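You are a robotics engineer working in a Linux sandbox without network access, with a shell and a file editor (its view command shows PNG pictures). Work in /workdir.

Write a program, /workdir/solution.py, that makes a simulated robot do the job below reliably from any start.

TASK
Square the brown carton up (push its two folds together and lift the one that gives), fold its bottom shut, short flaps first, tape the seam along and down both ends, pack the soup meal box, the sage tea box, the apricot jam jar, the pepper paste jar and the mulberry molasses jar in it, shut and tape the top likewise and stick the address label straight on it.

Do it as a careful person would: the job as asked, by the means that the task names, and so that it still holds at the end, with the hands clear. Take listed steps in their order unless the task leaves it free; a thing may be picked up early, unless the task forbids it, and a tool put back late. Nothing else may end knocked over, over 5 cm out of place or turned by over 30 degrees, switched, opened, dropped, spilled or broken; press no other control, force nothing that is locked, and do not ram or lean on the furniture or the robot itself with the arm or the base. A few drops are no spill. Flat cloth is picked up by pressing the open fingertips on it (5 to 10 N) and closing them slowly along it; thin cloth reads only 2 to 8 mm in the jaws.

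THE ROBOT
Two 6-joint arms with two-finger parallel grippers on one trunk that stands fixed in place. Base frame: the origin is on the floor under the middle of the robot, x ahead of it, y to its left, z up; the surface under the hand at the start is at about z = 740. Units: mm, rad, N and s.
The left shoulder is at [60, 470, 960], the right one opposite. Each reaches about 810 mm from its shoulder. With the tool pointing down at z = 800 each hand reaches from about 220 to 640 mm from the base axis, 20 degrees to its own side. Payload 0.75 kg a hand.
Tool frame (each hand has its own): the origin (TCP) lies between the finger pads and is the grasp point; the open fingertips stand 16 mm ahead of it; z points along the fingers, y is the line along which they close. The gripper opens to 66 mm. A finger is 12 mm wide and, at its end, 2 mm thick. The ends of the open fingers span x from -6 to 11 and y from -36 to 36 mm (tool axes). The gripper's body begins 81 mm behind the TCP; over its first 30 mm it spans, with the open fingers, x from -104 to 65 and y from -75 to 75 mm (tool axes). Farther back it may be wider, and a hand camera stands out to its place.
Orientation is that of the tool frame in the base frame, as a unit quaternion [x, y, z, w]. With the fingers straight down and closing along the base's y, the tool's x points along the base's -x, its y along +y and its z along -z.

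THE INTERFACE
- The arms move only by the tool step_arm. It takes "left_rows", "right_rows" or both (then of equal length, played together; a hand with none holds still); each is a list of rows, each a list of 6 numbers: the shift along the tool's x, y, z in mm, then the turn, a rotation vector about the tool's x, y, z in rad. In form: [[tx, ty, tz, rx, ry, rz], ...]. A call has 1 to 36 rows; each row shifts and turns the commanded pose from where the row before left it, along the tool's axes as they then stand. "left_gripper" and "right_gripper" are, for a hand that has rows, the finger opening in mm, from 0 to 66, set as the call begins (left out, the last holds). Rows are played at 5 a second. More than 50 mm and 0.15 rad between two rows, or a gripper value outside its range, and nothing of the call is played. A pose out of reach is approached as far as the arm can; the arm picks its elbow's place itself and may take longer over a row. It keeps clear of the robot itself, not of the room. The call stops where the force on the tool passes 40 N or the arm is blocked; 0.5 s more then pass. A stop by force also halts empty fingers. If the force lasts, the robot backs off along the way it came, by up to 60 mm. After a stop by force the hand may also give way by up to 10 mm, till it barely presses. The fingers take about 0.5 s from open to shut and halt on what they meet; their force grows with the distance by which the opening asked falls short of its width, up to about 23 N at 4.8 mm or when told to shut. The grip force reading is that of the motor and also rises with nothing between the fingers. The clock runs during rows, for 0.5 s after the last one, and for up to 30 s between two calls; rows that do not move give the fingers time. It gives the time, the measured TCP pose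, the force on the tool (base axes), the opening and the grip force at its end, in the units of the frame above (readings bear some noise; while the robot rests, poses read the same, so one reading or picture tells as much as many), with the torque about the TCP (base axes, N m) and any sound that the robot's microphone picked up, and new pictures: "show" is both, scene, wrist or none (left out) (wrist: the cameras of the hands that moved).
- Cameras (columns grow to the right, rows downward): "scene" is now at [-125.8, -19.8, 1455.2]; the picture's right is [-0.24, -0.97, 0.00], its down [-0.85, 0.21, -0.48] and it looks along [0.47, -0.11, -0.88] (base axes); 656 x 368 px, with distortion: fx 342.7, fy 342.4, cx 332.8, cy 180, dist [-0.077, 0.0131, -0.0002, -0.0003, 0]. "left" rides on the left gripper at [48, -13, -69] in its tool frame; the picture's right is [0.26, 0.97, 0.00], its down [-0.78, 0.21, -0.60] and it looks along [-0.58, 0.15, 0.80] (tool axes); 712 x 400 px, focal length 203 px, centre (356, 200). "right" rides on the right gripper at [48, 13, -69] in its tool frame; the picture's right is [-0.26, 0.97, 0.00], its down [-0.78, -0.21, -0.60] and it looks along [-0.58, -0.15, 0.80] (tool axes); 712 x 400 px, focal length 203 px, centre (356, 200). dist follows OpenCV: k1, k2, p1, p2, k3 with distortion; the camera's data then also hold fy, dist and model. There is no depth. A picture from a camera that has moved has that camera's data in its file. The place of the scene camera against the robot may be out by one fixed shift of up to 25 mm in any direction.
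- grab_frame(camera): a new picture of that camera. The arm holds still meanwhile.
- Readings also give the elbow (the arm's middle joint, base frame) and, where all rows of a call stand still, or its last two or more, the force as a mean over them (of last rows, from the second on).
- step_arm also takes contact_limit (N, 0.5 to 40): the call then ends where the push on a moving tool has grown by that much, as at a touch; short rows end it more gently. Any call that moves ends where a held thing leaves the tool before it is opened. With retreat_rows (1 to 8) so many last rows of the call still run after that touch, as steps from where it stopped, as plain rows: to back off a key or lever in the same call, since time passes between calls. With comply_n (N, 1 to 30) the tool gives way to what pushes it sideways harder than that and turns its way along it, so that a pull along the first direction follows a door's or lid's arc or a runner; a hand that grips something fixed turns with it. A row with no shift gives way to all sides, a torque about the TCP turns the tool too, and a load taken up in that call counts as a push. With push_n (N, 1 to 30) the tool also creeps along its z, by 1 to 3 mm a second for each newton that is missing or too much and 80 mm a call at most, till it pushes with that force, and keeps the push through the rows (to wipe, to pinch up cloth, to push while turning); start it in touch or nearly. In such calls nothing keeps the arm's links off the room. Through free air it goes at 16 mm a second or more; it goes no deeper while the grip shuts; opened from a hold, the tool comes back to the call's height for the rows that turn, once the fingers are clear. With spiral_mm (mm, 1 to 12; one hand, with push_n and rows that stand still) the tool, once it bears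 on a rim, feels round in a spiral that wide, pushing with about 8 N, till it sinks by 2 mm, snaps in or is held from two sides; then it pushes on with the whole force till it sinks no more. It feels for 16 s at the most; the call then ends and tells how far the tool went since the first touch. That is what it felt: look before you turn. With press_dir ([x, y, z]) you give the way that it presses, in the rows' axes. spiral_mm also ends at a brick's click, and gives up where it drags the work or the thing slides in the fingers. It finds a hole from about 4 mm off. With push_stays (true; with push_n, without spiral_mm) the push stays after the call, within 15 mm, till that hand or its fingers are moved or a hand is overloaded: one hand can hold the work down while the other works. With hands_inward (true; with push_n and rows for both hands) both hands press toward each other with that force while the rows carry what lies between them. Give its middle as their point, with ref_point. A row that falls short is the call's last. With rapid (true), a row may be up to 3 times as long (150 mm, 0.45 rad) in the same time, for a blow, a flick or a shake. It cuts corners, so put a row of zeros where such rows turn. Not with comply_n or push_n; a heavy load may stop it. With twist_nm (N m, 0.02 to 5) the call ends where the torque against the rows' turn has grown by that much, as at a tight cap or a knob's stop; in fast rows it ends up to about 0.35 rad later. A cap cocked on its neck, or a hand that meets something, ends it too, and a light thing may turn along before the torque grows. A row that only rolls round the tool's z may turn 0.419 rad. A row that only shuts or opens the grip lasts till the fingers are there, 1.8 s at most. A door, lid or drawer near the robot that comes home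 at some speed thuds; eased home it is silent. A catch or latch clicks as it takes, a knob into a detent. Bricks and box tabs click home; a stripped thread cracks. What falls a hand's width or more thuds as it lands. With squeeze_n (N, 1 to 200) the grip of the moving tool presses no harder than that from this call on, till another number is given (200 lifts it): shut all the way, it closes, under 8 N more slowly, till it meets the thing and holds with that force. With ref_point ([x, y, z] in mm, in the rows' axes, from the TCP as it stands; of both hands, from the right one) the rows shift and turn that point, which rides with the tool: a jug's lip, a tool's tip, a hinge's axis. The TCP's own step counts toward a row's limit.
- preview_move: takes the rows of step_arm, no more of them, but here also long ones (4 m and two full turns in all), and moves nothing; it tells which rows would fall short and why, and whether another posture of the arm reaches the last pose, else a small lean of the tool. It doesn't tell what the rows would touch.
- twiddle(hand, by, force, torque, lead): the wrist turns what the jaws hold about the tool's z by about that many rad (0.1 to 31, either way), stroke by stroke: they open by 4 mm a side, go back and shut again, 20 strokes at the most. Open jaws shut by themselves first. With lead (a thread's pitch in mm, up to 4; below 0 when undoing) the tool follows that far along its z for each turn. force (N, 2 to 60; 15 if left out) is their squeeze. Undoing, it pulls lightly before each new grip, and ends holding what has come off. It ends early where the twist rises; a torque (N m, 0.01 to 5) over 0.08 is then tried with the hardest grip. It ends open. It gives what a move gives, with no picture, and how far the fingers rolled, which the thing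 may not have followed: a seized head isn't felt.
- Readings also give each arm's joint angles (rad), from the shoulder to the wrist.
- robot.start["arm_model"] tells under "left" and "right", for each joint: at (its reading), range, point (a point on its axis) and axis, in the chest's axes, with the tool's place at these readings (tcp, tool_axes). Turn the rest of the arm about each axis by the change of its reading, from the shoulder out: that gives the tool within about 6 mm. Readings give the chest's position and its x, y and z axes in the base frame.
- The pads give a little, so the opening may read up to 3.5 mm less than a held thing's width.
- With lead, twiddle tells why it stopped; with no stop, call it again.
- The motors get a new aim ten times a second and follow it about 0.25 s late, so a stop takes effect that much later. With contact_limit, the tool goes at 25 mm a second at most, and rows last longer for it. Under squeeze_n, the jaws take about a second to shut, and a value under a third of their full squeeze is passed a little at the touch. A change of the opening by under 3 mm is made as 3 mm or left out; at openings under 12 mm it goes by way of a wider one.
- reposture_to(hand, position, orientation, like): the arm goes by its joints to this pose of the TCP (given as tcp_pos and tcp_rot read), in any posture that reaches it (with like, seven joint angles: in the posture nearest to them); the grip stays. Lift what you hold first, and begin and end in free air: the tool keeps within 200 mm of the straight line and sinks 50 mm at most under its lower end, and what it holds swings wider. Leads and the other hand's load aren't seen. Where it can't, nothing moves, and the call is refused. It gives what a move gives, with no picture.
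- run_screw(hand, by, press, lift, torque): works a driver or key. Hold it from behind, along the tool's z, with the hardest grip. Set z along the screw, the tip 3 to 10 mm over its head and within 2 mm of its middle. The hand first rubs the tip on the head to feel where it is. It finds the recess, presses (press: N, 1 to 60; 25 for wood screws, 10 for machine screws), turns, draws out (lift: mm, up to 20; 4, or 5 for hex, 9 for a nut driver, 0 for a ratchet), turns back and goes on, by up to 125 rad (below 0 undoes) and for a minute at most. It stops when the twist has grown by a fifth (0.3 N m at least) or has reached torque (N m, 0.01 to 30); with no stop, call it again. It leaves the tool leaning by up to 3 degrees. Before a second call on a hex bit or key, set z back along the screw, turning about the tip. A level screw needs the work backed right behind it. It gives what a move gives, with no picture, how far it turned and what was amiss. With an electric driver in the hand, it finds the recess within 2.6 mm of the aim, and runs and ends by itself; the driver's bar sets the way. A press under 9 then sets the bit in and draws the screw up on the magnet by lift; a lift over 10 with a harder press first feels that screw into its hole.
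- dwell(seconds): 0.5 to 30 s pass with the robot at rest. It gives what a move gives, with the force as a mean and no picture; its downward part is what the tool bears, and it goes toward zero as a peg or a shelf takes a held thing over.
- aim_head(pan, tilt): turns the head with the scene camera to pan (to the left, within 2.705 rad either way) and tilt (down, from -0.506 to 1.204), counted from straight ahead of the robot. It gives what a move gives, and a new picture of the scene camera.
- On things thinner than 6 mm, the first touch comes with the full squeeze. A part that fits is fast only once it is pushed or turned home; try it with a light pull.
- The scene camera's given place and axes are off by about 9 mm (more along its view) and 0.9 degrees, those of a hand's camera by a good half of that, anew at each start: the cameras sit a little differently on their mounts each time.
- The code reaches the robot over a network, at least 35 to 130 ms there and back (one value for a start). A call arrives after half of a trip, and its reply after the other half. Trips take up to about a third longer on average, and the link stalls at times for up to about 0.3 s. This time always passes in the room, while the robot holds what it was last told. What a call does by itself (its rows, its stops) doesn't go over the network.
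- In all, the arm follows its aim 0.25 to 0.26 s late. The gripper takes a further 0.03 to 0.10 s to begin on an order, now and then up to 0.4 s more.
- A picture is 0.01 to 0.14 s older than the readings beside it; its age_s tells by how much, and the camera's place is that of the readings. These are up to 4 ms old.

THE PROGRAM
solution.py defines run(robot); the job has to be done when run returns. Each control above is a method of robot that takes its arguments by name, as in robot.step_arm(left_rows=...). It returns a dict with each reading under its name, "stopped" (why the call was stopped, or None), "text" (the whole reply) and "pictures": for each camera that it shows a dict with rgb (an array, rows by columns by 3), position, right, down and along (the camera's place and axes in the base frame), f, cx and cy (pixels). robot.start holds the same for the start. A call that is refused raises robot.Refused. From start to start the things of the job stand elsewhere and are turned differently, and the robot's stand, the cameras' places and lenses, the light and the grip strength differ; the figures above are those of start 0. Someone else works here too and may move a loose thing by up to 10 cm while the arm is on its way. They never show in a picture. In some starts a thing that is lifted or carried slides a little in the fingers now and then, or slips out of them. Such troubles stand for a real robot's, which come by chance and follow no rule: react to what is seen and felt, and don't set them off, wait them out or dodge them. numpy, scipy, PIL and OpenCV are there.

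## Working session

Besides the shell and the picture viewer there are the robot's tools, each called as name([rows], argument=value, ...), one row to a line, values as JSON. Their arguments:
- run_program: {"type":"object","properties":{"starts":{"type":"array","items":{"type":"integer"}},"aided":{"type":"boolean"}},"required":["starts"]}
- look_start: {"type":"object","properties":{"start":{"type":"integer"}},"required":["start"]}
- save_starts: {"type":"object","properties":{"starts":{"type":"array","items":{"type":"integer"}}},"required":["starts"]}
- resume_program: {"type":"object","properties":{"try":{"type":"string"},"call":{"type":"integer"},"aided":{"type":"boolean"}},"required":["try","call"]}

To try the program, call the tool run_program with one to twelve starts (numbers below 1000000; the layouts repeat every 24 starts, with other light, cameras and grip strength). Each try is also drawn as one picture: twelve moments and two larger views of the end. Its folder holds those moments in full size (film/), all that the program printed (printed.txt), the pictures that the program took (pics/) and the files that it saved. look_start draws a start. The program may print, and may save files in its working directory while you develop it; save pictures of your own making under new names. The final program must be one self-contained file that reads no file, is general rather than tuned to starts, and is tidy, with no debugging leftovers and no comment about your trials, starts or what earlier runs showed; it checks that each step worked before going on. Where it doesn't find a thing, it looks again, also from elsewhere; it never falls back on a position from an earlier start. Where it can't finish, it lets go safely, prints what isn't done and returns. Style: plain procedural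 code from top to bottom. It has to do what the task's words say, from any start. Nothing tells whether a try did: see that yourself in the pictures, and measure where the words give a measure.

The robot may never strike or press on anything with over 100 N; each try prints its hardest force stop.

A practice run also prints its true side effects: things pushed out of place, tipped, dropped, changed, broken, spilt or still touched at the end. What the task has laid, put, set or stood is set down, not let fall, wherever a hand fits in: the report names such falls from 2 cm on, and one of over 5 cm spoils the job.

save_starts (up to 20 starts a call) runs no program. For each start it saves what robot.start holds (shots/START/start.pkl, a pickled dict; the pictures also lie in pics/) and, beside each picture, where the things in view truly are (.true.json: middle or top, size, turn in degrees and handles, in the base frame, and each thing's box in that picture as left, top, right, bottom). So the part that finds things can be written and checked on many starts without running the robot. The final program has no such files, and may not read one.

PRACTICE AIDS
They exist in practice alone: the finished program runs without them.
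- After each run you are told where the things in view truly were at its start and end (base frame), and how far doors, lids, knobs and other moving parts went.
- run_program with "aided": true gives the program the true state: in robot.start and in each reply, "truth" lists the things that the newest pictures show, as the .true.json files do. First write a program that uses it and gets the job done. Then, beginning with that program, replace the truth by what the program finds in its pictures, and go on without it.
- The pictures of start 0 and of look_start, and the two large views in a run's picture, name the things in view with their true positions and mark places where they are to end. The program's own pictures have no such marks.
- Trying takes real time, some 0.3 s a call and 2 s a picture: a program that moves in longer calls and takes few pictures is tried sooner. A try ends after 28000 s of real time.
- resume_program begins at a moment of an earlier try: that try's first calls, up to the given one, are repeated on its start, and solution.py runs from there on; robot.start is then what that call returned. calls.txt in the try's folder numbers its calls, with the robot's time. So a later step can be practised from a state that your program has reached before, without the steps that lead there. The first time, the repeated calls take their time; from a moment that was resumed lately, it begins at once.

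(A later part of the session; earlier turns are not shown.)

View /workdir/tmp/scenes.png

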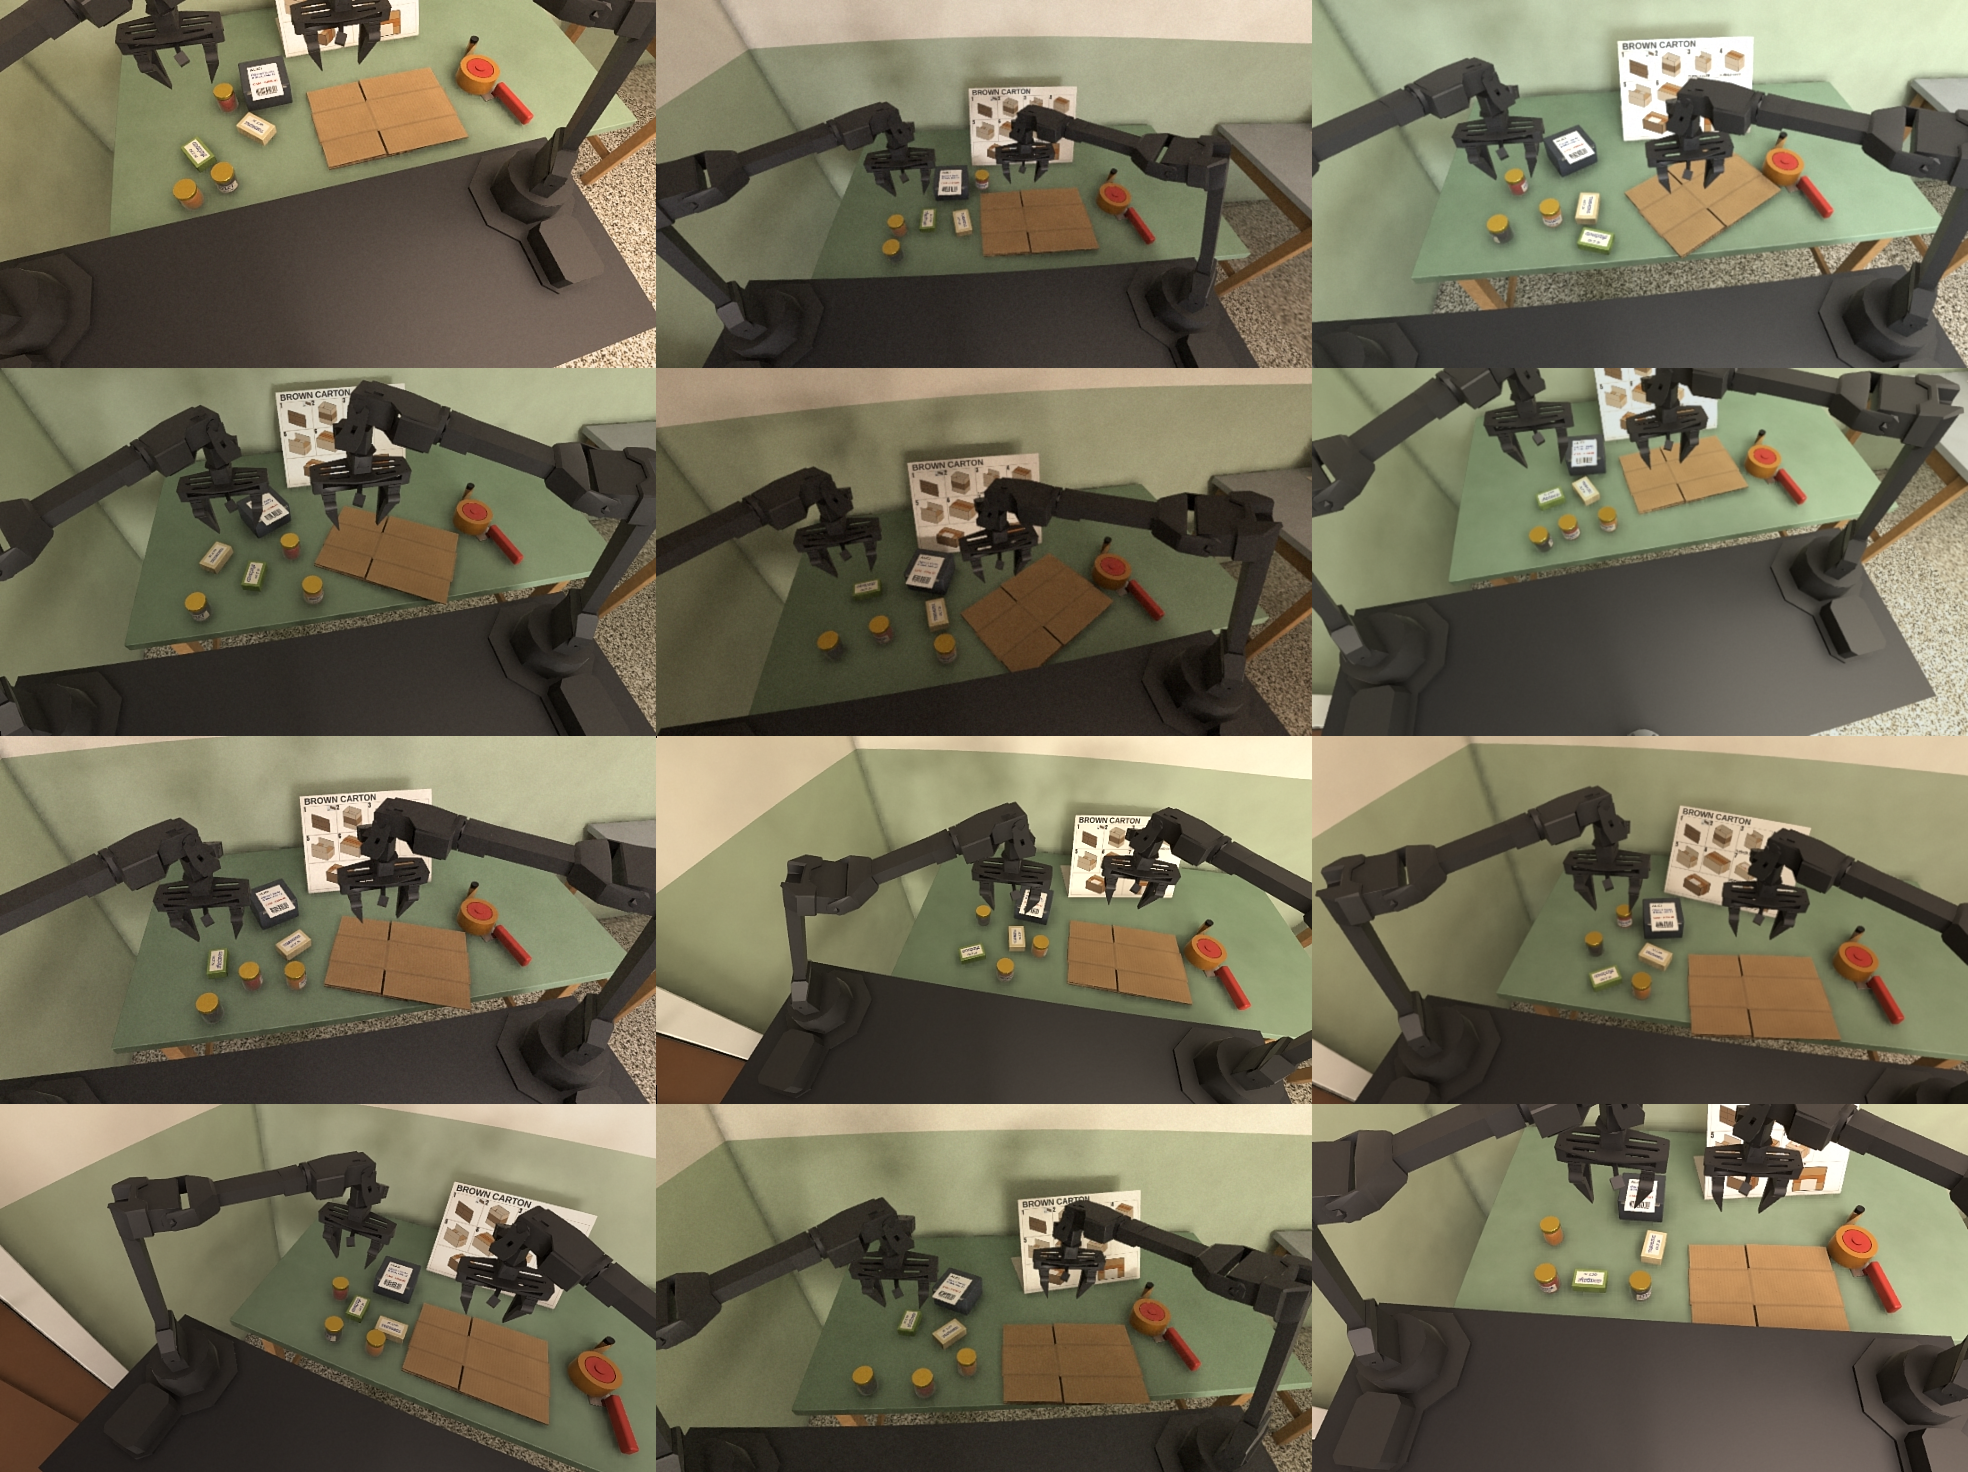

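```bash
cd /workdir; cat > solution.py <<'EOF'
import numpy as np, pickle, os, sys
from scipy.spatial.transform import Rotation as Rot
np.set_printoptions(precision=1, suppress=True, linewidth=200)
S={}
def pose(r,h): return np.array(r[h+'_tcp_pos'],float), Rot.from_quat(r[h+'_tcp_rot']).as_matrix()
def rows_to(p0,R0,p1,R1,step=40,astep=0.12):
    rv=Rot.from_matrix(R0.T@R1).as_rotvec()
    n=int(max(1,np.ceil(np.linalg.norm(p1-p0)/step),np.ceil(np.linalg.norm(rv)/astep)))
    rows=[];R=R0
    for i in range(n):
        rows.append(list(R.T@(p1-p0)/n)+list(rv/n)); R=R@Rot.from_rotvec(rv/n).as_matrix()
    return rows
DOWN=np.array([[-1,0,0],[0,1,0],[0,0,-1.]])
def ori(yaw=0,pitch=0,roll=0):
    return Rot.from_euler('ZYX',[yaw,-pitch,roll],degrees=True).as_matrix()@DOWN
def go(robot,h,p,R,**kw):
    p0,R0=S[h]
    rows=rows_to(p0,R0,np.array(p,float),R)
    r=robot.step_arm(**{h+'_rows':rows},**kw)
    S[h]=(np.array(p,float),R)
    q,Q=pose(r,h)
    print(h,p,'err',q-p,np.degrees(Rot.from_matrix(Q@R.T).as_rotvec()),'F',r[h+'_ft_force'],r['stopped'],r['time_s'])
    return r
def run(robot):
    print(os.getcwd(), os.listdir('.'), __file__)
    print([a for a in dir(robot) if not a.startswith('_')])
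    for h in ('left','right'): S[h]=pose(robot.start,h)
    r=go(robot,'left',[300,300,1030],ori(0))
    print(r['text'])
    r=go(robot,'right',[300,-400,1030],ori(0))
    r=robot.aim_head(pan=-0.15,tilt=0.8)
    print(r['text'])
    print(r.get('truth'))
    # sheet
    r=go(robot,'right',[520,-200,960],ori(0,30),show='wrist')
    r=go(robot,'right',[600,-200,930],ori(0,30),show='wrist')
    r=go(robot,'right',[620,-200,1000],ori(0,30),show='wrist')
    # gun
    r=go(robot,'right',[450,-560,960],ori(0,-20),show='wrist')
    r=go(robot,'right',[480,-580,900],ori(0,-30),show='wrist')
    r=go(robot,'right',[420,-480,860],ori(-90,0),show='wrist')
    r=go(robot,'right',[420,-440,800],ori(-90,30),show='wrist')
    r=go(robot,'right',[420,-440,960],ori(0,0),show='wrist')
    r=go(robot,'left',[470,-15,930],ori(0,-10),show='wrist')
    r=go(robot,'left',[420,-15,850],ori(0,20),show='wrist')
    r=go(robot,'left',[420,100,950],ori(-45,20),show='wrist')
    r=go(robot,'left',[510,110,860],ori(-90,20),show='wrist')
    print(r['text'])
    print(robot.preview_move(left_rows=[[0,0,-100,0,0,0],[-600,0,0,0,0,0]]))
EOF
```

```text
(no output)
```

run_program(starts=[0], aided=true)

```text
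start 0: the program ran to its end; ended at 30 s after 16 calls; force stops 0; side effects: none; picture: runs/003_start0/film.png
truly, at the start (base frame, mm): brown carton middle [395.0, -225.0, 742.0], turned -90.0 degrees; soup meal box middle [424.0, 32.0, 754.0], turned -46.0 degrees; brown carton inside top [350.0, -225.0, 818.0], turned -90.0 degrees; sage tea box middle [385.0, 181.0, 753.0], turned 118.0 degrees; apricot jam jar middle [268.0, 204.0, 770.0], turned 156.0 degrees; pepper paste jar middle [531.0, 94.0, 770.0], turned 77.0 degrees; mulberry molasses jar middle [290.0, 120.0, 770.0], turned -90.0 degrees; address label middle [520.0, -15.0, 815.0], turned -90.0 degrees; brown carton left bottom flap middle [310.0, -190.0, 748.0], turned to 0.0 degrees (shut 90.0, open 0.0); brown carton left wall middle [395.0, -190.0, 748.0], turned to 2.0 degrees (shut 90.0, open 0.0); brown carton front bottom flap middle [306.0, -225.0, 742.0], turned to 0.0 degrees (shut 90.0, open 0.0); brown carton left top flap middle [480.0, -190.0, 748.0], turned to 0.0 degrees (shut 90.0, open 0.0); brown carton front top flap middle [484.0, -225.0, 742.0], turned to 0.0 degrees (shut 90.0, open 0.0); label feeder middle [546.0, -15.0, 777.0], turned -90.0 degrees; brown carton back bottom flap middle [306.0, -375.0, 751.0], turned to 0.0 degrees (shut 90.0, open 0.0); brown carton back wall middle [395.0, -375.0, 751.0], turned to 178.0 degrees (shut 90.0, open 0.0)
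truly, at the end (base frame, mm): brown carton middle [395.0, -225.0, 742.0], turned -90.0 degrees; soup meal box middle [424.0, 32.0, 754.0], turned -46.0 degrees; brown carton inside top [350.0, -225.0, 818.0], turned -90.0 degrees; sage tea box middle [385.0, 181.0, 753.0], turned 118.0 degrees; apricot jam jar middle [268.0, 204.0, 770.0], turned 156.0 degrees; pepper paste jar middle [531.0, 94.0, 770.0], turned 77.0 degrees; mulberry molasses jar middle [290.0, 120.0, 770.0], turned -90.0 degrees; address label middle [520.0, -15.0, 815.0], turned -90.0 degrees; brown carton back wall middle [395.0, -375.0, 751.0], turned to 178.0 degrees (shut 90.0, open 0.0); brown carton back top flap middle [484.0, -375.0, 751.0], turned to 0.0 degrees (shut 90.0, open 0.0); label feeder middle [546.0, -15.0, 777.0], turned -90.0 degrees; brown carton back bottom flap middle [306.0, -375.0, 751.0], turned to 0.0 degrees (shut 90.0, open 0.0); red tape gun middle [414.0, -606.0, 769.0], turned 10.0 degrees; brown carton front top flap middle [484.0, -225.0, 742.0], turned to 0.0 degrees (shut 90.0, open 0.0); brown carton front bottom flap middle [306.0, -225.0, 742.0], turned to 0.0 degrees (shut 90.0, open 0.0); brown carton left wall middle [395.0, -190.0, 748.0], turned to 2.0 degrees (shut 90.0, open 0.0)
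truly, parts that move: brown carton left bottom flap turns from 90 (shut) to 0 (open) degrees: 0 at the start, 0 to 0 on the way, 0 at the end; brown carton left wall turns from 90 (shut) to 0 (open) degrees: 2 at the start, 2 to 2 on the way, 2 at the end; brown carton front bottom flap turns from 90 (shut) to 0 (open) degrees: 0 at the start, 0 to 0 on the way, 0 at the end; brown carton left top flap turns from 90 (shut) to 0 (open) degrees: 0 at the start, 0 to 0 on the way, 0 at the end; brown carton front top flap turns from 90 (shut) to 0 (open) degrees: 0 at the start, 0 to 0 on the way, 0 at the end; brown carton back bottom flap turns from 90 (shut) to 0 (open) degrees: 0 at the start, 0 to 0 on the way, 0 at the end; brown carton back wall turns from 90 (shut) to 0 (open) degrees: 178 at the start, 178 to 178 on the way, 178 at the end; brown carton back top flap turns from 90 (shut) to 0 (open) degrees: 0 at the start, 0 to 0 on the way, 0 at the end
-46.0, 'tilt': 0, 'foot_top_z': [740.0, 768.0]}, {'name': 'brown carton inside', 'top': [350.0, -225.0, 818.0], 'size': [208.0, 138.0], 'yaw': -90.0}, {'name': 'sage tea box', 'centre': [385.0, 181.0, 753.0], 'size': [50.0, 80.0, 26.0], 'yaw': 118.0, 'tilt': 0, 'foot_top_z': [740.0, 766.0]}, {'name': 'apricot jam jar', 'centre': [268.0, 204.0, 770.0], 'size': [52.0, 52.0, 61.0], 'yaw': 156.0, 'tilt': 0, 'foot_top_z': [740.0, 801.0]}, {'name': 'pepper paste jar', 'centre': [531.0, 94.0, 770.0], 'size': [52.0, 52.0, 61.0], 'yaw': 77.0, 'tilt': 0, 'foot_top_z': [740.0, 801.0]}, {'name': 'mulberry molasses jar', 'centre': [290.0, 120.0, 770.0], 'size': [52.0, 52.0, 61.0], 'yaw': -90.0, 'tilt': 0, 'foot_top_z': [740.0, 801.0]}, {'name': 'address label', 'centre': [520.0, -15.0, 815.0], 'size': [76.0, 114.0, 0.0], 'yaw':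 -90.0, 'tilt': 0, 'foot_top_z': [814.0, 816.0]}, {'name': 'brown carton back wall', 'centre': [395.0, -375.0, 751.0], 'moves': 'turns', 'axis': [-1.0, 0.0, 0.0], 'pivot': [395.0, -485.0, 749.0], 'now': 178.0, 'shut_open': [90.0, 0.0]}, {'name': 'brown carton back top flap', 'centre': [484.0, -375.0, 751.0], 'handles': [[514.0, -375.0, 751.0]], 'moves': 'turns', 'axis': [0.0, 1.0, 0.0], 'pivot': [446.0, -375.0, 751.0], 'now': 0.0, 'shut_open': [90.0, 0.0]}, {'name': 'label feeder', 'centre': [546.0, -15.0, 777.0], 'size': [120.0, 118.0, 75.0], 'yaw': -90.0, 'tilt': 0, 'foot_top_z': [740.0, 815.0]}, {'name': 'brown carton back bottom flap', 'centre': [306.0, -375.0, 751.0], 'handles': [[276.0, -411.0, 751.0]], 'moves': 'turns', 'axis': [0.0, -1.0, 0.0], 'pivot': [344.0, -375.0, 751.0], 'now': 0.0, 'shut_open': [90.0, 0.0]}, {'name': 'red tape gun', 'centre': [414.0, -606.0, 769.0], 'size': [307.0, 125.0, 58.0], 'yaw': 10.0, 'tilt': 0, 'foot_top_z': [740.0, 798.0], 'handles': [[325.0, -639.0, 769.0]]}, {'name': 'brown carton front top flap', 'centre': [484.0, -225.0, 742.0], 'handles': [[514.0, -225.0, 742.0]], 'moves': 'turns', 'axis': [0.0, -1.0, 0.0], 'pivot': [446.0, -225.0, 742.0], 'now': 0.0, 'shut_open': [90.0, 0.0]}, {'name': 'brown carton front bottom flap', 'centre': [306.0, -225.0, 742.0], 'handles': [[276.0, -189.0, 742.0]], 'moves': 'turns', 'axis': [0.0, 1.0, 0.0], 'pivot': [344.0, -225.0, 742.0], 'now': 0.0, 'shut_open': [90.0, 0.0]}, {'name': 'brown carton left wall', 'centre': [395.0, -190.0, 748.0], 'moves': 'turns', 'axis': [-1.0, 0.0, 0.0], 'pivot': [395.0, -265.0, 749.0], 'now': 2.0, 'shut_open': [90.0, 0.0]}], 'pictures': {}}
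```

```bash
cd /workdir; ls -R runs/003_start0 | head -80; cut -c1-700 runs/003_start0/printed.txt; cat runs/003_start0/calls.txt
```

```text
runs/003_start0:
calls.txt
film
film.png
pics
printed.txt
solution.py

runs/003_start0/film:
00_0s.png
01_5s.png
02_5s.png
03_12s.png
04_12s.png
05_18s.png
06_18s.png
07_24s.png
08_24s.png
09_30s.png
10_30s.png
11_30s.png

runs/003_start0/pics:
000_left.json
000_left.png
000_right.json
000_right.png
000_scene.json
000_scene.png
003_scene.json
003_scene.png
004_right.json
004_right.png
005_right.json
005_right.png
006_right.json
006_right.png
007_right.json
007_right.png
009_right.json
009_right.png
010_right.json
010_right.png
011_right.json
011_right.png
013_right.json
013_right.png
014_left.json
014_left.png
016_left.json
016_left.png
017_left.json
017_left.png
018_left.json
018_left.png
/workdir/runs/003_start0 ['.link', 'solution.py', 'printed.txt', 'pics'] solution.py
['Refused', 'start']
left [300, 300, 1030] err [ 0.8 -2.1  0.8] [-0.3  0.   0.3] F [4.2, -3.2, 2.8] None 1.6
time_s: 1.6
left_tcp_pos: [300.8, 297.9, 1030.8]
left_tcp_rot: [-0.003, 1.0, -0.003, 0.0]
left_ft_force: [4.2, -3.2, 2.8]
left_ft_torque: [0.04, 0.04, 0.06]
left_gripper_width: 65.9
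left_finger_force: 0.1
left_joint angles: [0.616, -0.206, 0.0, 1.895, 0.007, 1.449, 0.62]
left_elbow: [58.1, 471.9, 1265.9]
right_tcp_pos: [318.0, -153.6, 1033.8]
right_tcp_rot: [-0.003, 1.0, -0.009, -0.007]
right_ft_force: [-0.5, -0.8, -0.2]
right_ft_torque: [0.04, -0.03, 0.01]
right_gripper_width: 65.9
right_finger_force: 0.0
right_joint angles: [0.887, 0.183, 0.0, 1.424, 0.0, 1.557, 0.881]
right_elbow: [131.0, -382.1, 1244.0]
left joints allow a turn about the tool's z of: [3.665, -2.443]
chest position: [-0.1, -0.1, 960.0]
chest axes: [[1.0, 0.0, 0.0], [0.0, 1.0, 0.0], [0.0, 0.0, 1.0]]
head pan, tilt: [-0.239, 1.066]
right [300, -400, 1030] err [ 2.6  0.6 -2.1] [ 0.7  0.2 -0.1] F [5.1, 1.3, 1.7] None 3.6
time_s: 4.9
left_tcp_pos: [299.7, 298.6, 1029.7]
left_tcp_rot: [-0.003, 1.0, -0.004, -0.001]
left_ft_force: [3.2, -3.1, 1.2]
left_ft_torque: [0.05, 0.04, 0.05]
left_gripper_width: 65.9
left_finger_force: 0.0
left_joint angles: [0.616, -0.208, 0.0, 1.901, 0.009, 1.447, 0.618]
left_elbow: [56.9, 471.9, 1266.2]
right_tcp_pos: [301.9, -399.5, 1027.6]
right_tcp_rot: [0.0, 1.0, 0.007, -0.002]
right_ft_force: [4.3, 2.3, 1.2]
right_ft_torque: [-0.04, -0.07, -0.07]
right_gripper_width: 65.9
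right_finger_force: 0.1
right_joint angles: [0.272, -0.347, 0.0, 2.035, 0.014, 1.454, 0.269]
right_elbow: [16.0, -482.0, 1262.0]
chest position: [-0.1, -0.1, 960.0]
chest axes: [[1.0, 0.0, 0.0], [0.0, 1.0, 0.0], [0.0, 0.0, 1.0]]
head pan, tilt: [-0.15, 0.799]
[{'name': 'brown carton', 'centre': [395.0, -225.0, 742.0], 'size': [220.0, 101.0, 4.0], 'yaw': -90.0, 'tilt': 0, 'foot_top_z': [740.0, 743.0]}, {'name': 'soup meal box', 'centre': [424.0, 32.0, 754.0], 'size': [52.0, 85.0, 28.0], 'yaw': -46.0, 'tilt': 0, 'foot_top_z': [740.0, 768.0]}, {'name': 'brown carton inside', 'top': [350.0, -225.0, 818.0], 'size': [208.0, 138.0], 'yaw': -90.0}, {'name': 'sage tea box', 'centre': [385.0, 181.0, 753.0], 'size': [50.0, 80.0, 26.0], 'yaw': 118.0, 'tilt': 0, 'foot_top_z': [740.0, 766.0]}, {'name': 'apricot jam jar', 'centre': [268.0, 204.0, 770.0], 'size': [52.0, 52.0, 61.0], 'yaw': 156.0, 'tilt': 0, 'foot_top_z': [740.0, 801.0]}, {'name': 'pepper paste j
right [520, -200, 960] err [-3.2 -2.3  0.1] [ 0.1  1.  -0.1] F [-5.1, -4.7, -0.5] None 7.0
right [600, -200, 930] err [-1.9  1.7 -0.2] [ 0.1  0.7 -0.1] F [-8.6, -4.8, -1.4] None 8.2
right [620, -200, 1000] err [-3.6  3.9 -7.2] [0.2 0.6 0.1] F [-10.4, -5.3, -2.8] None 9.2
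right [450, -560, 960] err [-1.9  4.4 -6. ] [ 1.3  0.4 -0.4] F [-8.0, 1.1, -1.2] None 12.0
right [480, -580, 900] err [-0.6  5.9 -5.5] [ 1.6  0.4 -0.3] F [-8.6, 2.5, 0.0] None 13.0
right [420, -480, 860] err [ 1.1  2.5 -5.4] [ 1.2  0.9 -0.2] F [6.7, -1.4, -1.4] None 16.5
right [420, -440, 800] err [-2.6  5.3 -0.5] [ 1.4  0.2 -0.3] F [-5.2, -2.3, 1.5] None 18.1
right [420, -440, 960] err [-4.6  2.7 -8.1] [ 1.   1.3 -0.1] F [-1.1, 0.4, -3.5] None 21.5
left [470, -15, 930] err [-36.3  74.2  25.4] [ 0.2 -2.4  0.4] F [-4.8, 6.3, -1.2] None 23.9
left [420, -15, 850] err [-35.5  72.7  16.3] [ 0.5 -1.4  0.3] F [5.2, -7.8, -2.1] None 25.6
left [420, 100, 950] err [-40.2  69.7  18.1] [-0.3 -2.3  0.1] F [6.1, -5.4, -0.5] None 27.6
left [510, 110, 860] err [-43.5  71.9  26.2] [-0.2 -2.1  0.2] F [-6.0, 3.3, 0.6] None 29.5
time_s: 29.5
left_tcp_pos: [466.5, 181.9, 886.2]
left_tcp_rot: [0.697, 0.695, -0.111, 0.137]
left_ft_force: [-6.0, 3.3, 0.6]
left_ft_torque: [0.05, -0.04, 0.07]
left_gripper_width: 65.9
left_finger_force: 0.0
left_joint angles: [0.501, 0.454, 0.0, 1.564, 0.36, 0.948, -1.26]
left_elbow: [222.0, 381.0, 1203.0]
right_tcp_pos: [416.5, -437.1, 954.2]
right_tcp_rot: [0.0, 1.0, 0.009, -0.01]
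right_ft_force: [1.1, 0.2, -3.2]
right_ft_torque: [0.01, -0.05, -0.01]
right_gripper_width: 65.9
right_finger_force: 0.1
right_joint angles: [0.08, 0.066, 0.0, 1.85, 0.021, 1.244, 0.075]
right_elbow: [139.0, -464.0, 1255.1]
left joints allow a turn about the tool's z of: [1.745, -4.189]
chest position: [-0.1, -0.1, 960.0]
chest axes: [[1.0, 0.0, 0.0], [0.0, 1.0, 0.0], [0.0, 0.0, 1.0]]
head pan, tilt: [-0.15, 0.799]
{'stopped': None, 'text': 'left hand would fall short: row 2 (row 2: the arm is stretched; short by 404.0 mm and 0.0 rad; no clear posture reaches the last pose from here)', 'left hand would fall short': 'row 2 (row 2: the arm is stretched; short by 404.0 mm and 0.0 rad; no clear posture reaches the last pose from here)', 'truth': [{'name': 'brown carton', 'centre': [395.0, -225.0, 742.0], 'size': [220.0, 101.0, 4.0], 'yaw': -90.0, 'tilt': 0, 'foot_top_z': [740.0, 743.0]}, {'name': 'soup meal box', 'centre': [424.0, 32.0, 754.0], 'size': [52.0, 85.0, 28.0], 'yaw': -46.0, 'tilt': 0, 'foot_top_z': [740.0, 768.0]}, {'name': 'brown carton inside', 'top': [350.0, -225.0, 818.0], 'size': [208.0, 1
1 1.6 s step_arm
2 3.6 s step_arm
3 4.9 s aim_head
4 7.0 s step_arm
5 8.2 s step_arm
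6 9.2 s step_arm
7 12.0 s step_arm
8 13.0 s step_arm
9 16.5 s step_arm
10 18.1 s step_arm
11 21.5 s step_arm
12 23.9 s step_arm
13 25.6 s step_arm
14 27.6 s step_arm
15 29.5 s step_arm
16 29.6 s preview_move
```

View /workdir/runs/003_start0/film.png

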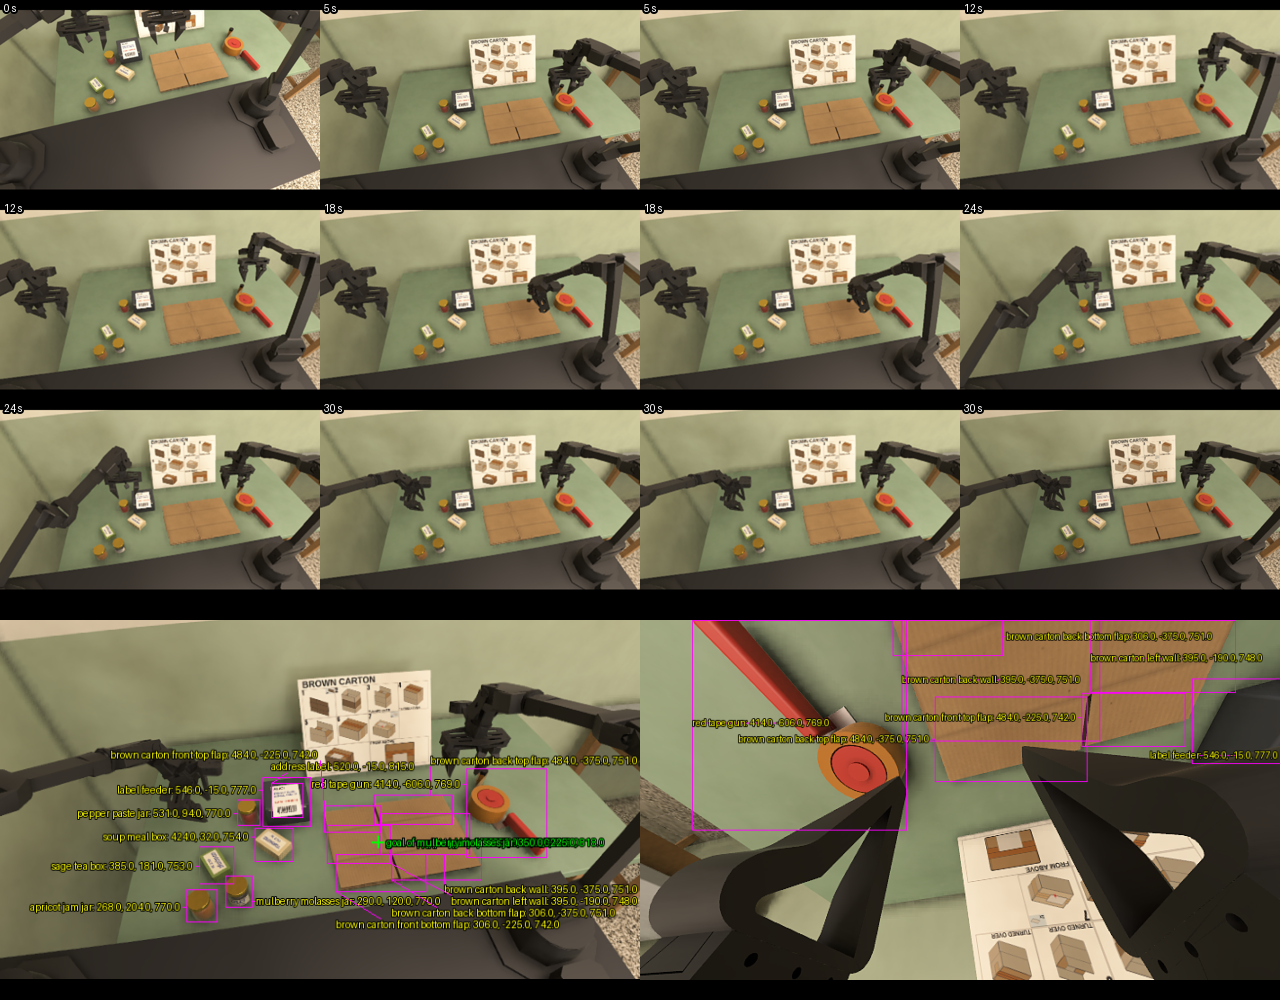

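```bash
cd /workdir; cat > mont.py <<'EOF'
import sys,cv2,numpy as np,glob,os
# usage: mont.py out cols scale files...   (files ending in ! are turned by 180 degrees)
out,cols,scale=sys.argv[1],int(sys.argv[2]),float(sys.argv[3])
ims=[]
for f in sys.argv[4:]:
    flip=f.endswith('!'); f=f.rstrip('!')
    im=cv2.imread(f)
    if flip: im=im[::-1,::-1].copy()
    im=cv2.resize(im,None,fx=scale,fy=scale,interpolation=cv2.INTER_CUBIC if scale>1 else cv2.INTER_AREA)
    cv2.putText(im,os.path.basename(f)[:-4],(4,14),0,0.45,(0,255,255),1)
    ims.append(im)
H=max(i.shape[0] for i in ims);W=max(i.shape[1] for i in ims)
rows=(len(ims)+cols-1)//cols
g=np.zeros((rows*H,cols*W,3),np.uint8)
for k,im in enumerate(ims): g[k//cols*H:k//cols*H+im.shape[0],k%cols*W:k%cols*W+im.shape[1]]=im
cv2.imwrite(out,g)
EOF
P=runs/003_start0/pics; python3 mont.py tmp/a.png 1 2 $P/004_right.png! $P/005_right.png!;  python3 mont.py tmp/b.png 2 1.3 $P/009_right.png! $P/010_right.png! $P/011_right.png! $P/007_right.png! $P/016_left.png! $P/018_left.png!
```

```text
(no output)
```

View /workdir/tmp/a.png

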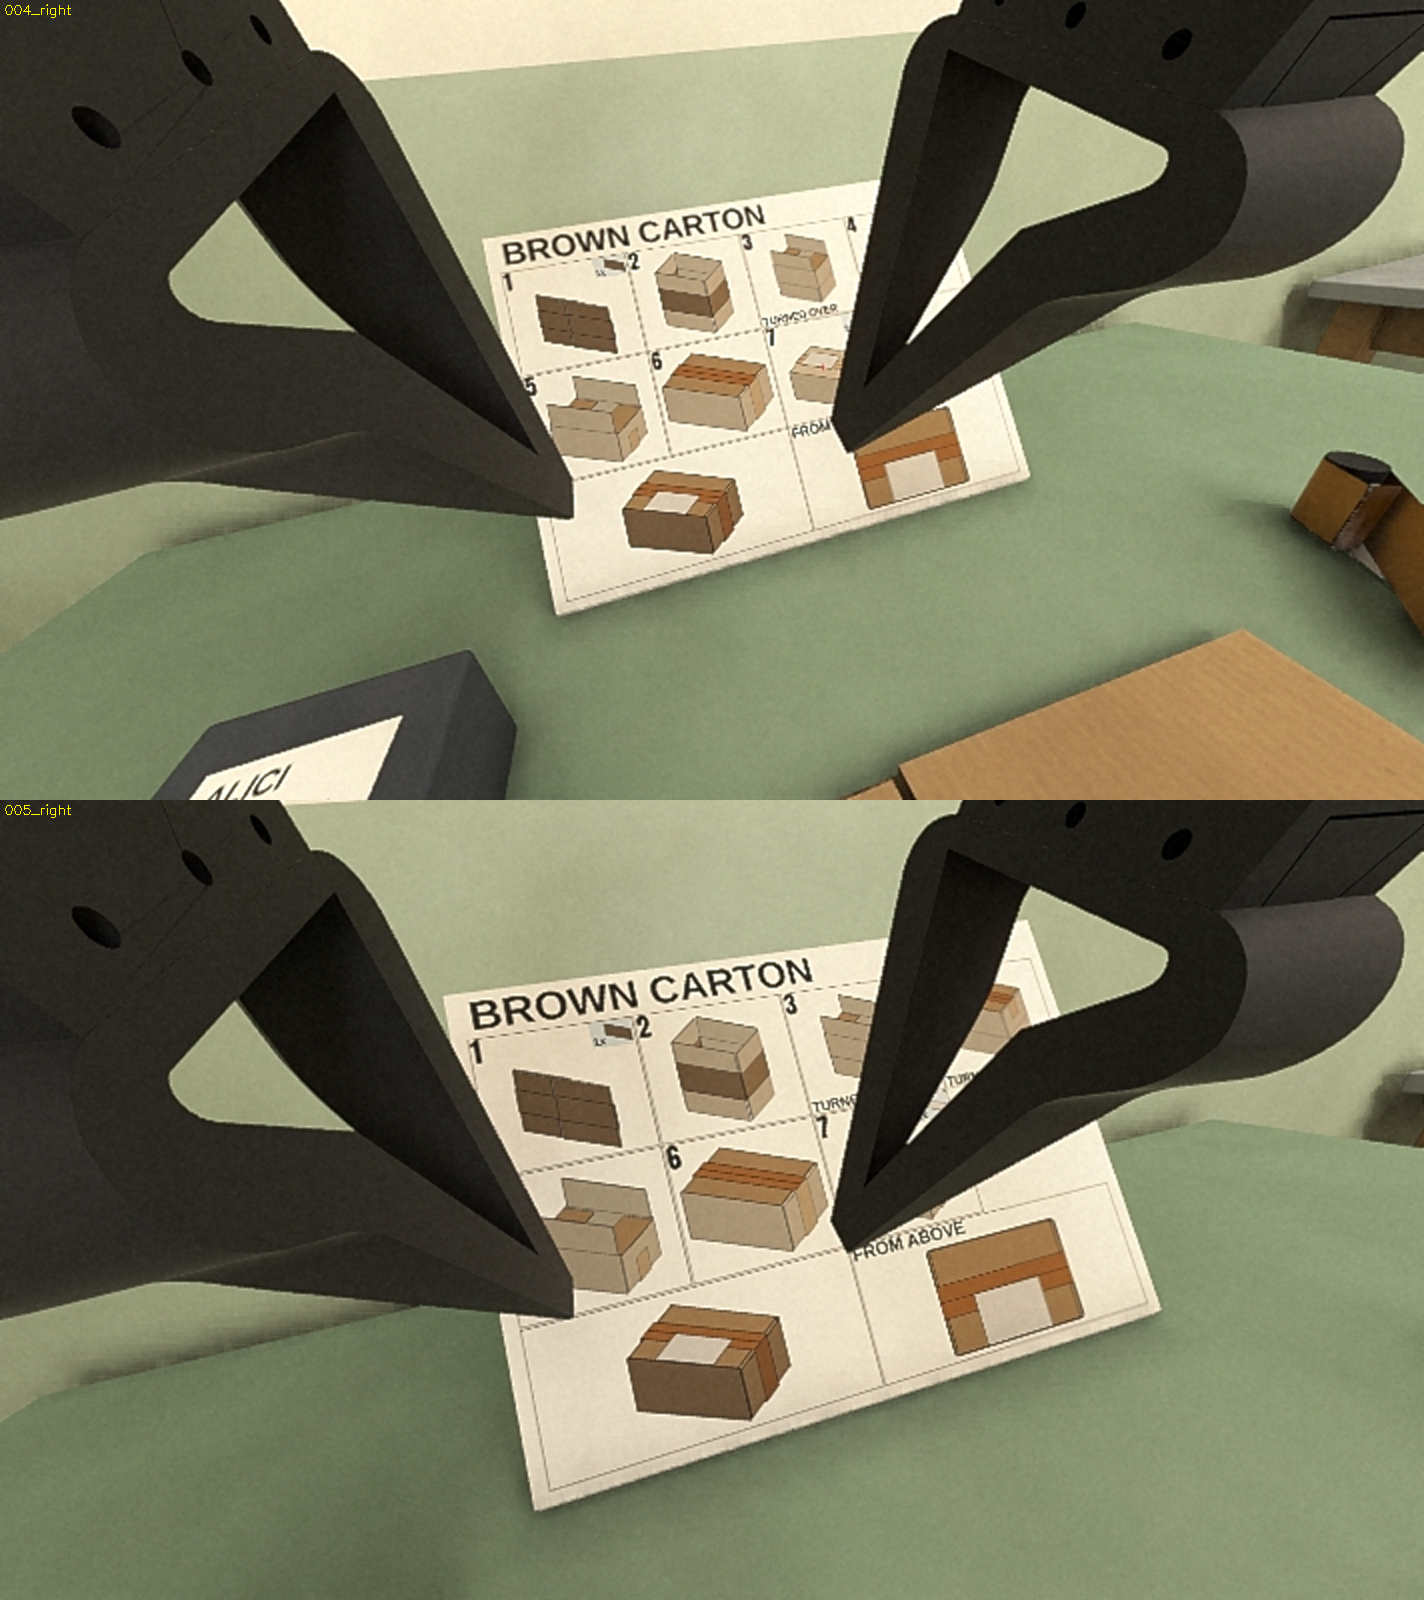

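View /workdir/tmp/b.png

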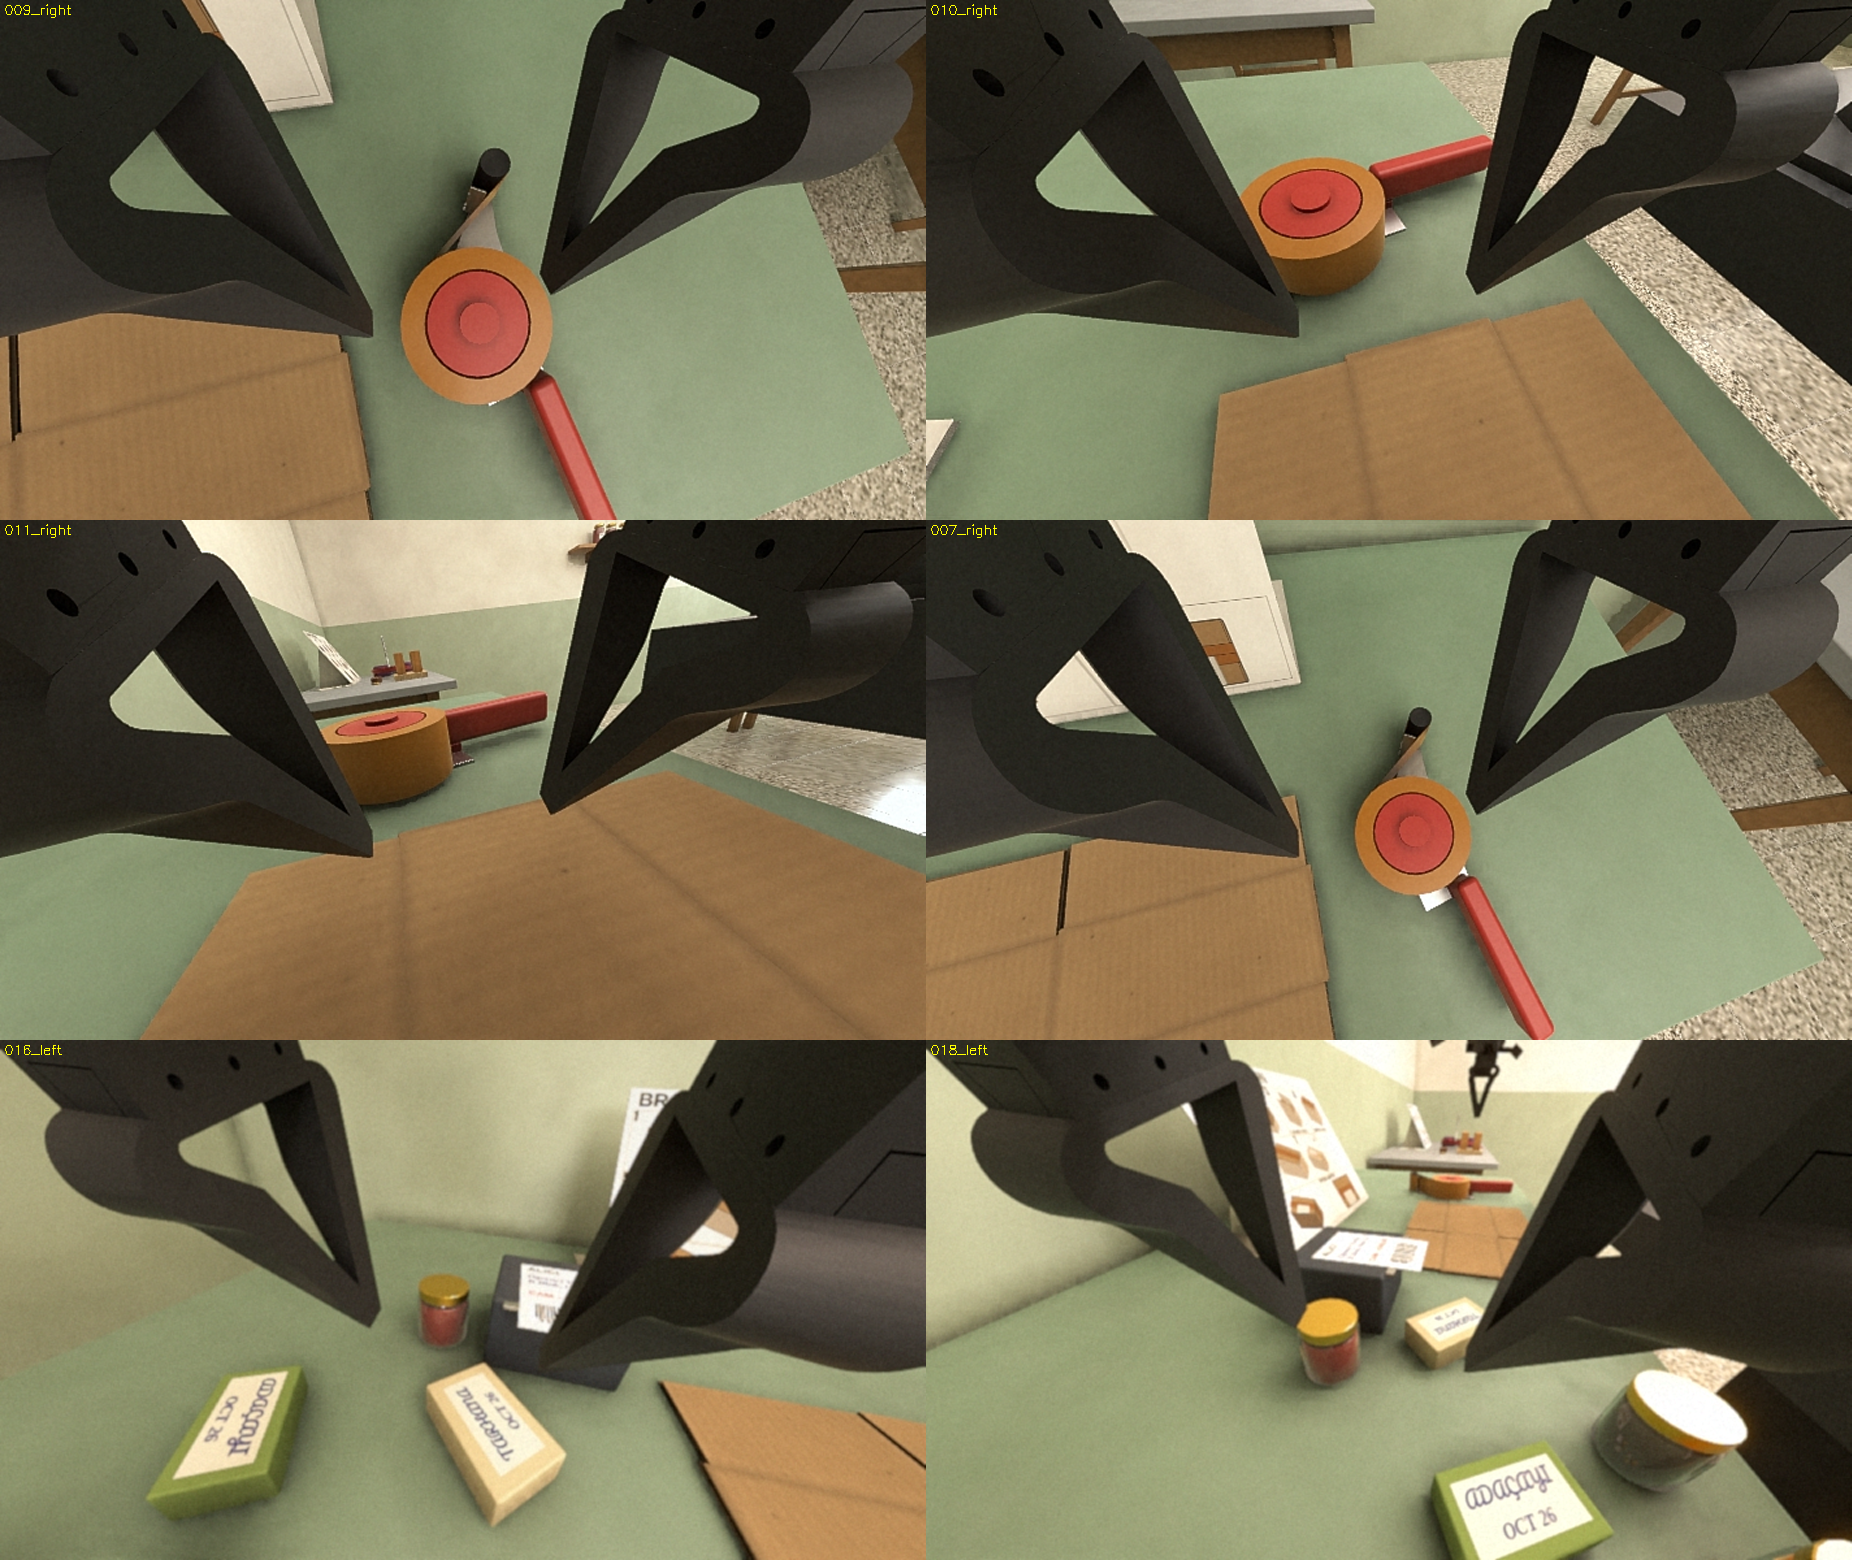

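```bash
cd /workdir; mkdir -p dev; cat > dev/kin.py <<'EOF'
import numpy as np
from scipy.spatial.transform import Rotation as Rot
np.set_printoptions(precision=1, suppress=True, linewidth=200)
SIDE={'left':1,'right':-1}
UPPER,FORE,HAND,CRANK=305.9,300.0,199.7,0.1974
LIM=np.array([[-3.054,3.054],[-1.815,1.2217],[0.035,3.106],[-3.054,3.054],[-1.832,2.199],[-3.054,3.054]])
def V(*a): return np.array(a,float)
def unit(v): v=np.asarray(v,float); return v/np.linalg.norm(v)
def rx(a): c,s=np.cos(a),np.sin(a); return np.array([[1,0,0],[0,c,-s],[0,s,c]])
def ry(a): c,s=np.cos(a),np.sin(a); return np.array([[c,0,s],[0,1,0],[-s,0,c]])
def rz(a): c,s=np.cos(a),np.sin(a); return np.array([[c,-s,0],[s,c,0],[0,0,1]])
def shoulder(h): return V(60,470*SIDE[h],960)
def fk(h,q,full=False):
    s=-SIDE[h]
    A=rz(s*q[0]); e=shoulder(h)+A@ry(q[1]+CRANK)@V(0,0,UPPER)
    B=A@ry(q[1]+q[2]); w=e+B@V(0,0,FORE)
    R=B@rz(s*q[3])@ry(q[4])@rz(s*q[5])
    p=w+R[:,2]*HAND
    return (p,R,e,w) if full else (p,R)
def ik(h,p,R,near=None):
    s=-SIDE[h]
    w=p-R[:,2]*HAND-shoulder(h); d=np.linalg.norm(w)
    if d>UPPER+FORE-1 or d<60: return None
    az=np.arctan2(w[1],w[0])
    up=np.arctan2(np.hypot(w[0],w[1]),w[2])-np.arccos((UPPER**2+d*d-FORE**2)/(2*UPPER*d))
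    bend=np.pi-np.arccos((UPPER**2+FORE**2-d*d)/(2*UPPER*FORE))
    q2=up-CRANK; q3=bend+CRANK
    M=(rz(az)@ry(q2+q3)).T@R
    b=np.arccos(np.clip(M[2,2],-1,1)); a=np.arctan2(M[1,2],M[0,2]); c=np.arctan2(M[2,1],-M[2,0])
    wrap=lambda x:(x+np.pi)%(2*np.pi)-np.pi
    sols=[V(s*az,q2,q3,s*a,b,s*c),V(s*az,q2,q3,s*wrap(a+np.pi),-b,s*wrap(c+np.pi))]
    if near is None: return sols[0]
    return min(sols,key=lambda q:np.abs(q-near).sum())
def margin(q):
    return -1 if q is None else min((q-LIM[:,0]).min(),(LIM[:,1]-q).min())
def aim(z,x):
    z=unit(z); x=unit(x-np.dot(x,z)*z); return np.column_stack([x,np.cross(z,x),z])
DOWN=np.array([[-1,0,0],[0,1,0],[0,0,-1.]])
def ori(yaw=0,pitch=0,roll=0):
    """yaw about vertical; pitch: fingers lean out along yaw; roll about the tool z"""
    return rz(np.radians(yaw))@ry(-np.radians(pitch))@DOWN@rz(np.radians(roll))
EOF
python3 -c "
import sys; sys.path.insert(0,'dev')
from kin import *
import pickle
np.set_printoptions(precision=3)
for i in range(3):
  s=pickle.load(open(f'shots/{i}/start.pkl','rb'))
  for h in SIDE:
    q=np.delete(s[h+'_joint angles'],2); p,R=fk(h,q)
    Rm=Rot.from_quat(s[h+'_tcp_rot']).as_matrix()
    print(p-s[h+'_tcp_pos'],np.degrees(Rot.from_matrix(R.T@Rm).as_rotvec()), ik(h,V(*s[h+'_tcp_pos']),Rm)-q)
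q=V(0.501,0.454,1.564,0.36,0.948,-1.26); p,R=fk('left',q); print(p,Rot.from_matrix(R).as_quat())
"

```

```text
[-0.132 -0.398  0.434] [-0.106 -0.025 -0.066] [-0.    -0.     0.002 -0.001 -0.     0.001]
[ 0.223  0.377 -0.175] [ 0.039 -0.126  0.001] [ 0.001 -0.002  0.002 -0.002 -0.001  0.001]
[-0.129 -0.616  0.29 ] [-0.083  0.089 -0.104] [-0.001  0.     0.001  0.     0.001  0.   ]
[ 0.715 -0.092 -0.222] [ 0.018 -0.033 -0.075] [ 0.001 -0.002  0.002 -0.001 -0.001  0.   ]
[ 0.317  0.35  -0.431] [ 0.093 -0.082  0.057] [ 0.001 -0.002  0.001  0.    -0.001 -0.   ]
[ 0.05   0.403 -0.465] [-0.015 -0.089  0.04 ] [-0.    -0.002  0.002 -0.001 -0.001  0.001]
[467.026 181.964 886.275] [ 0.698  0.694 -0.111  0.137]
```

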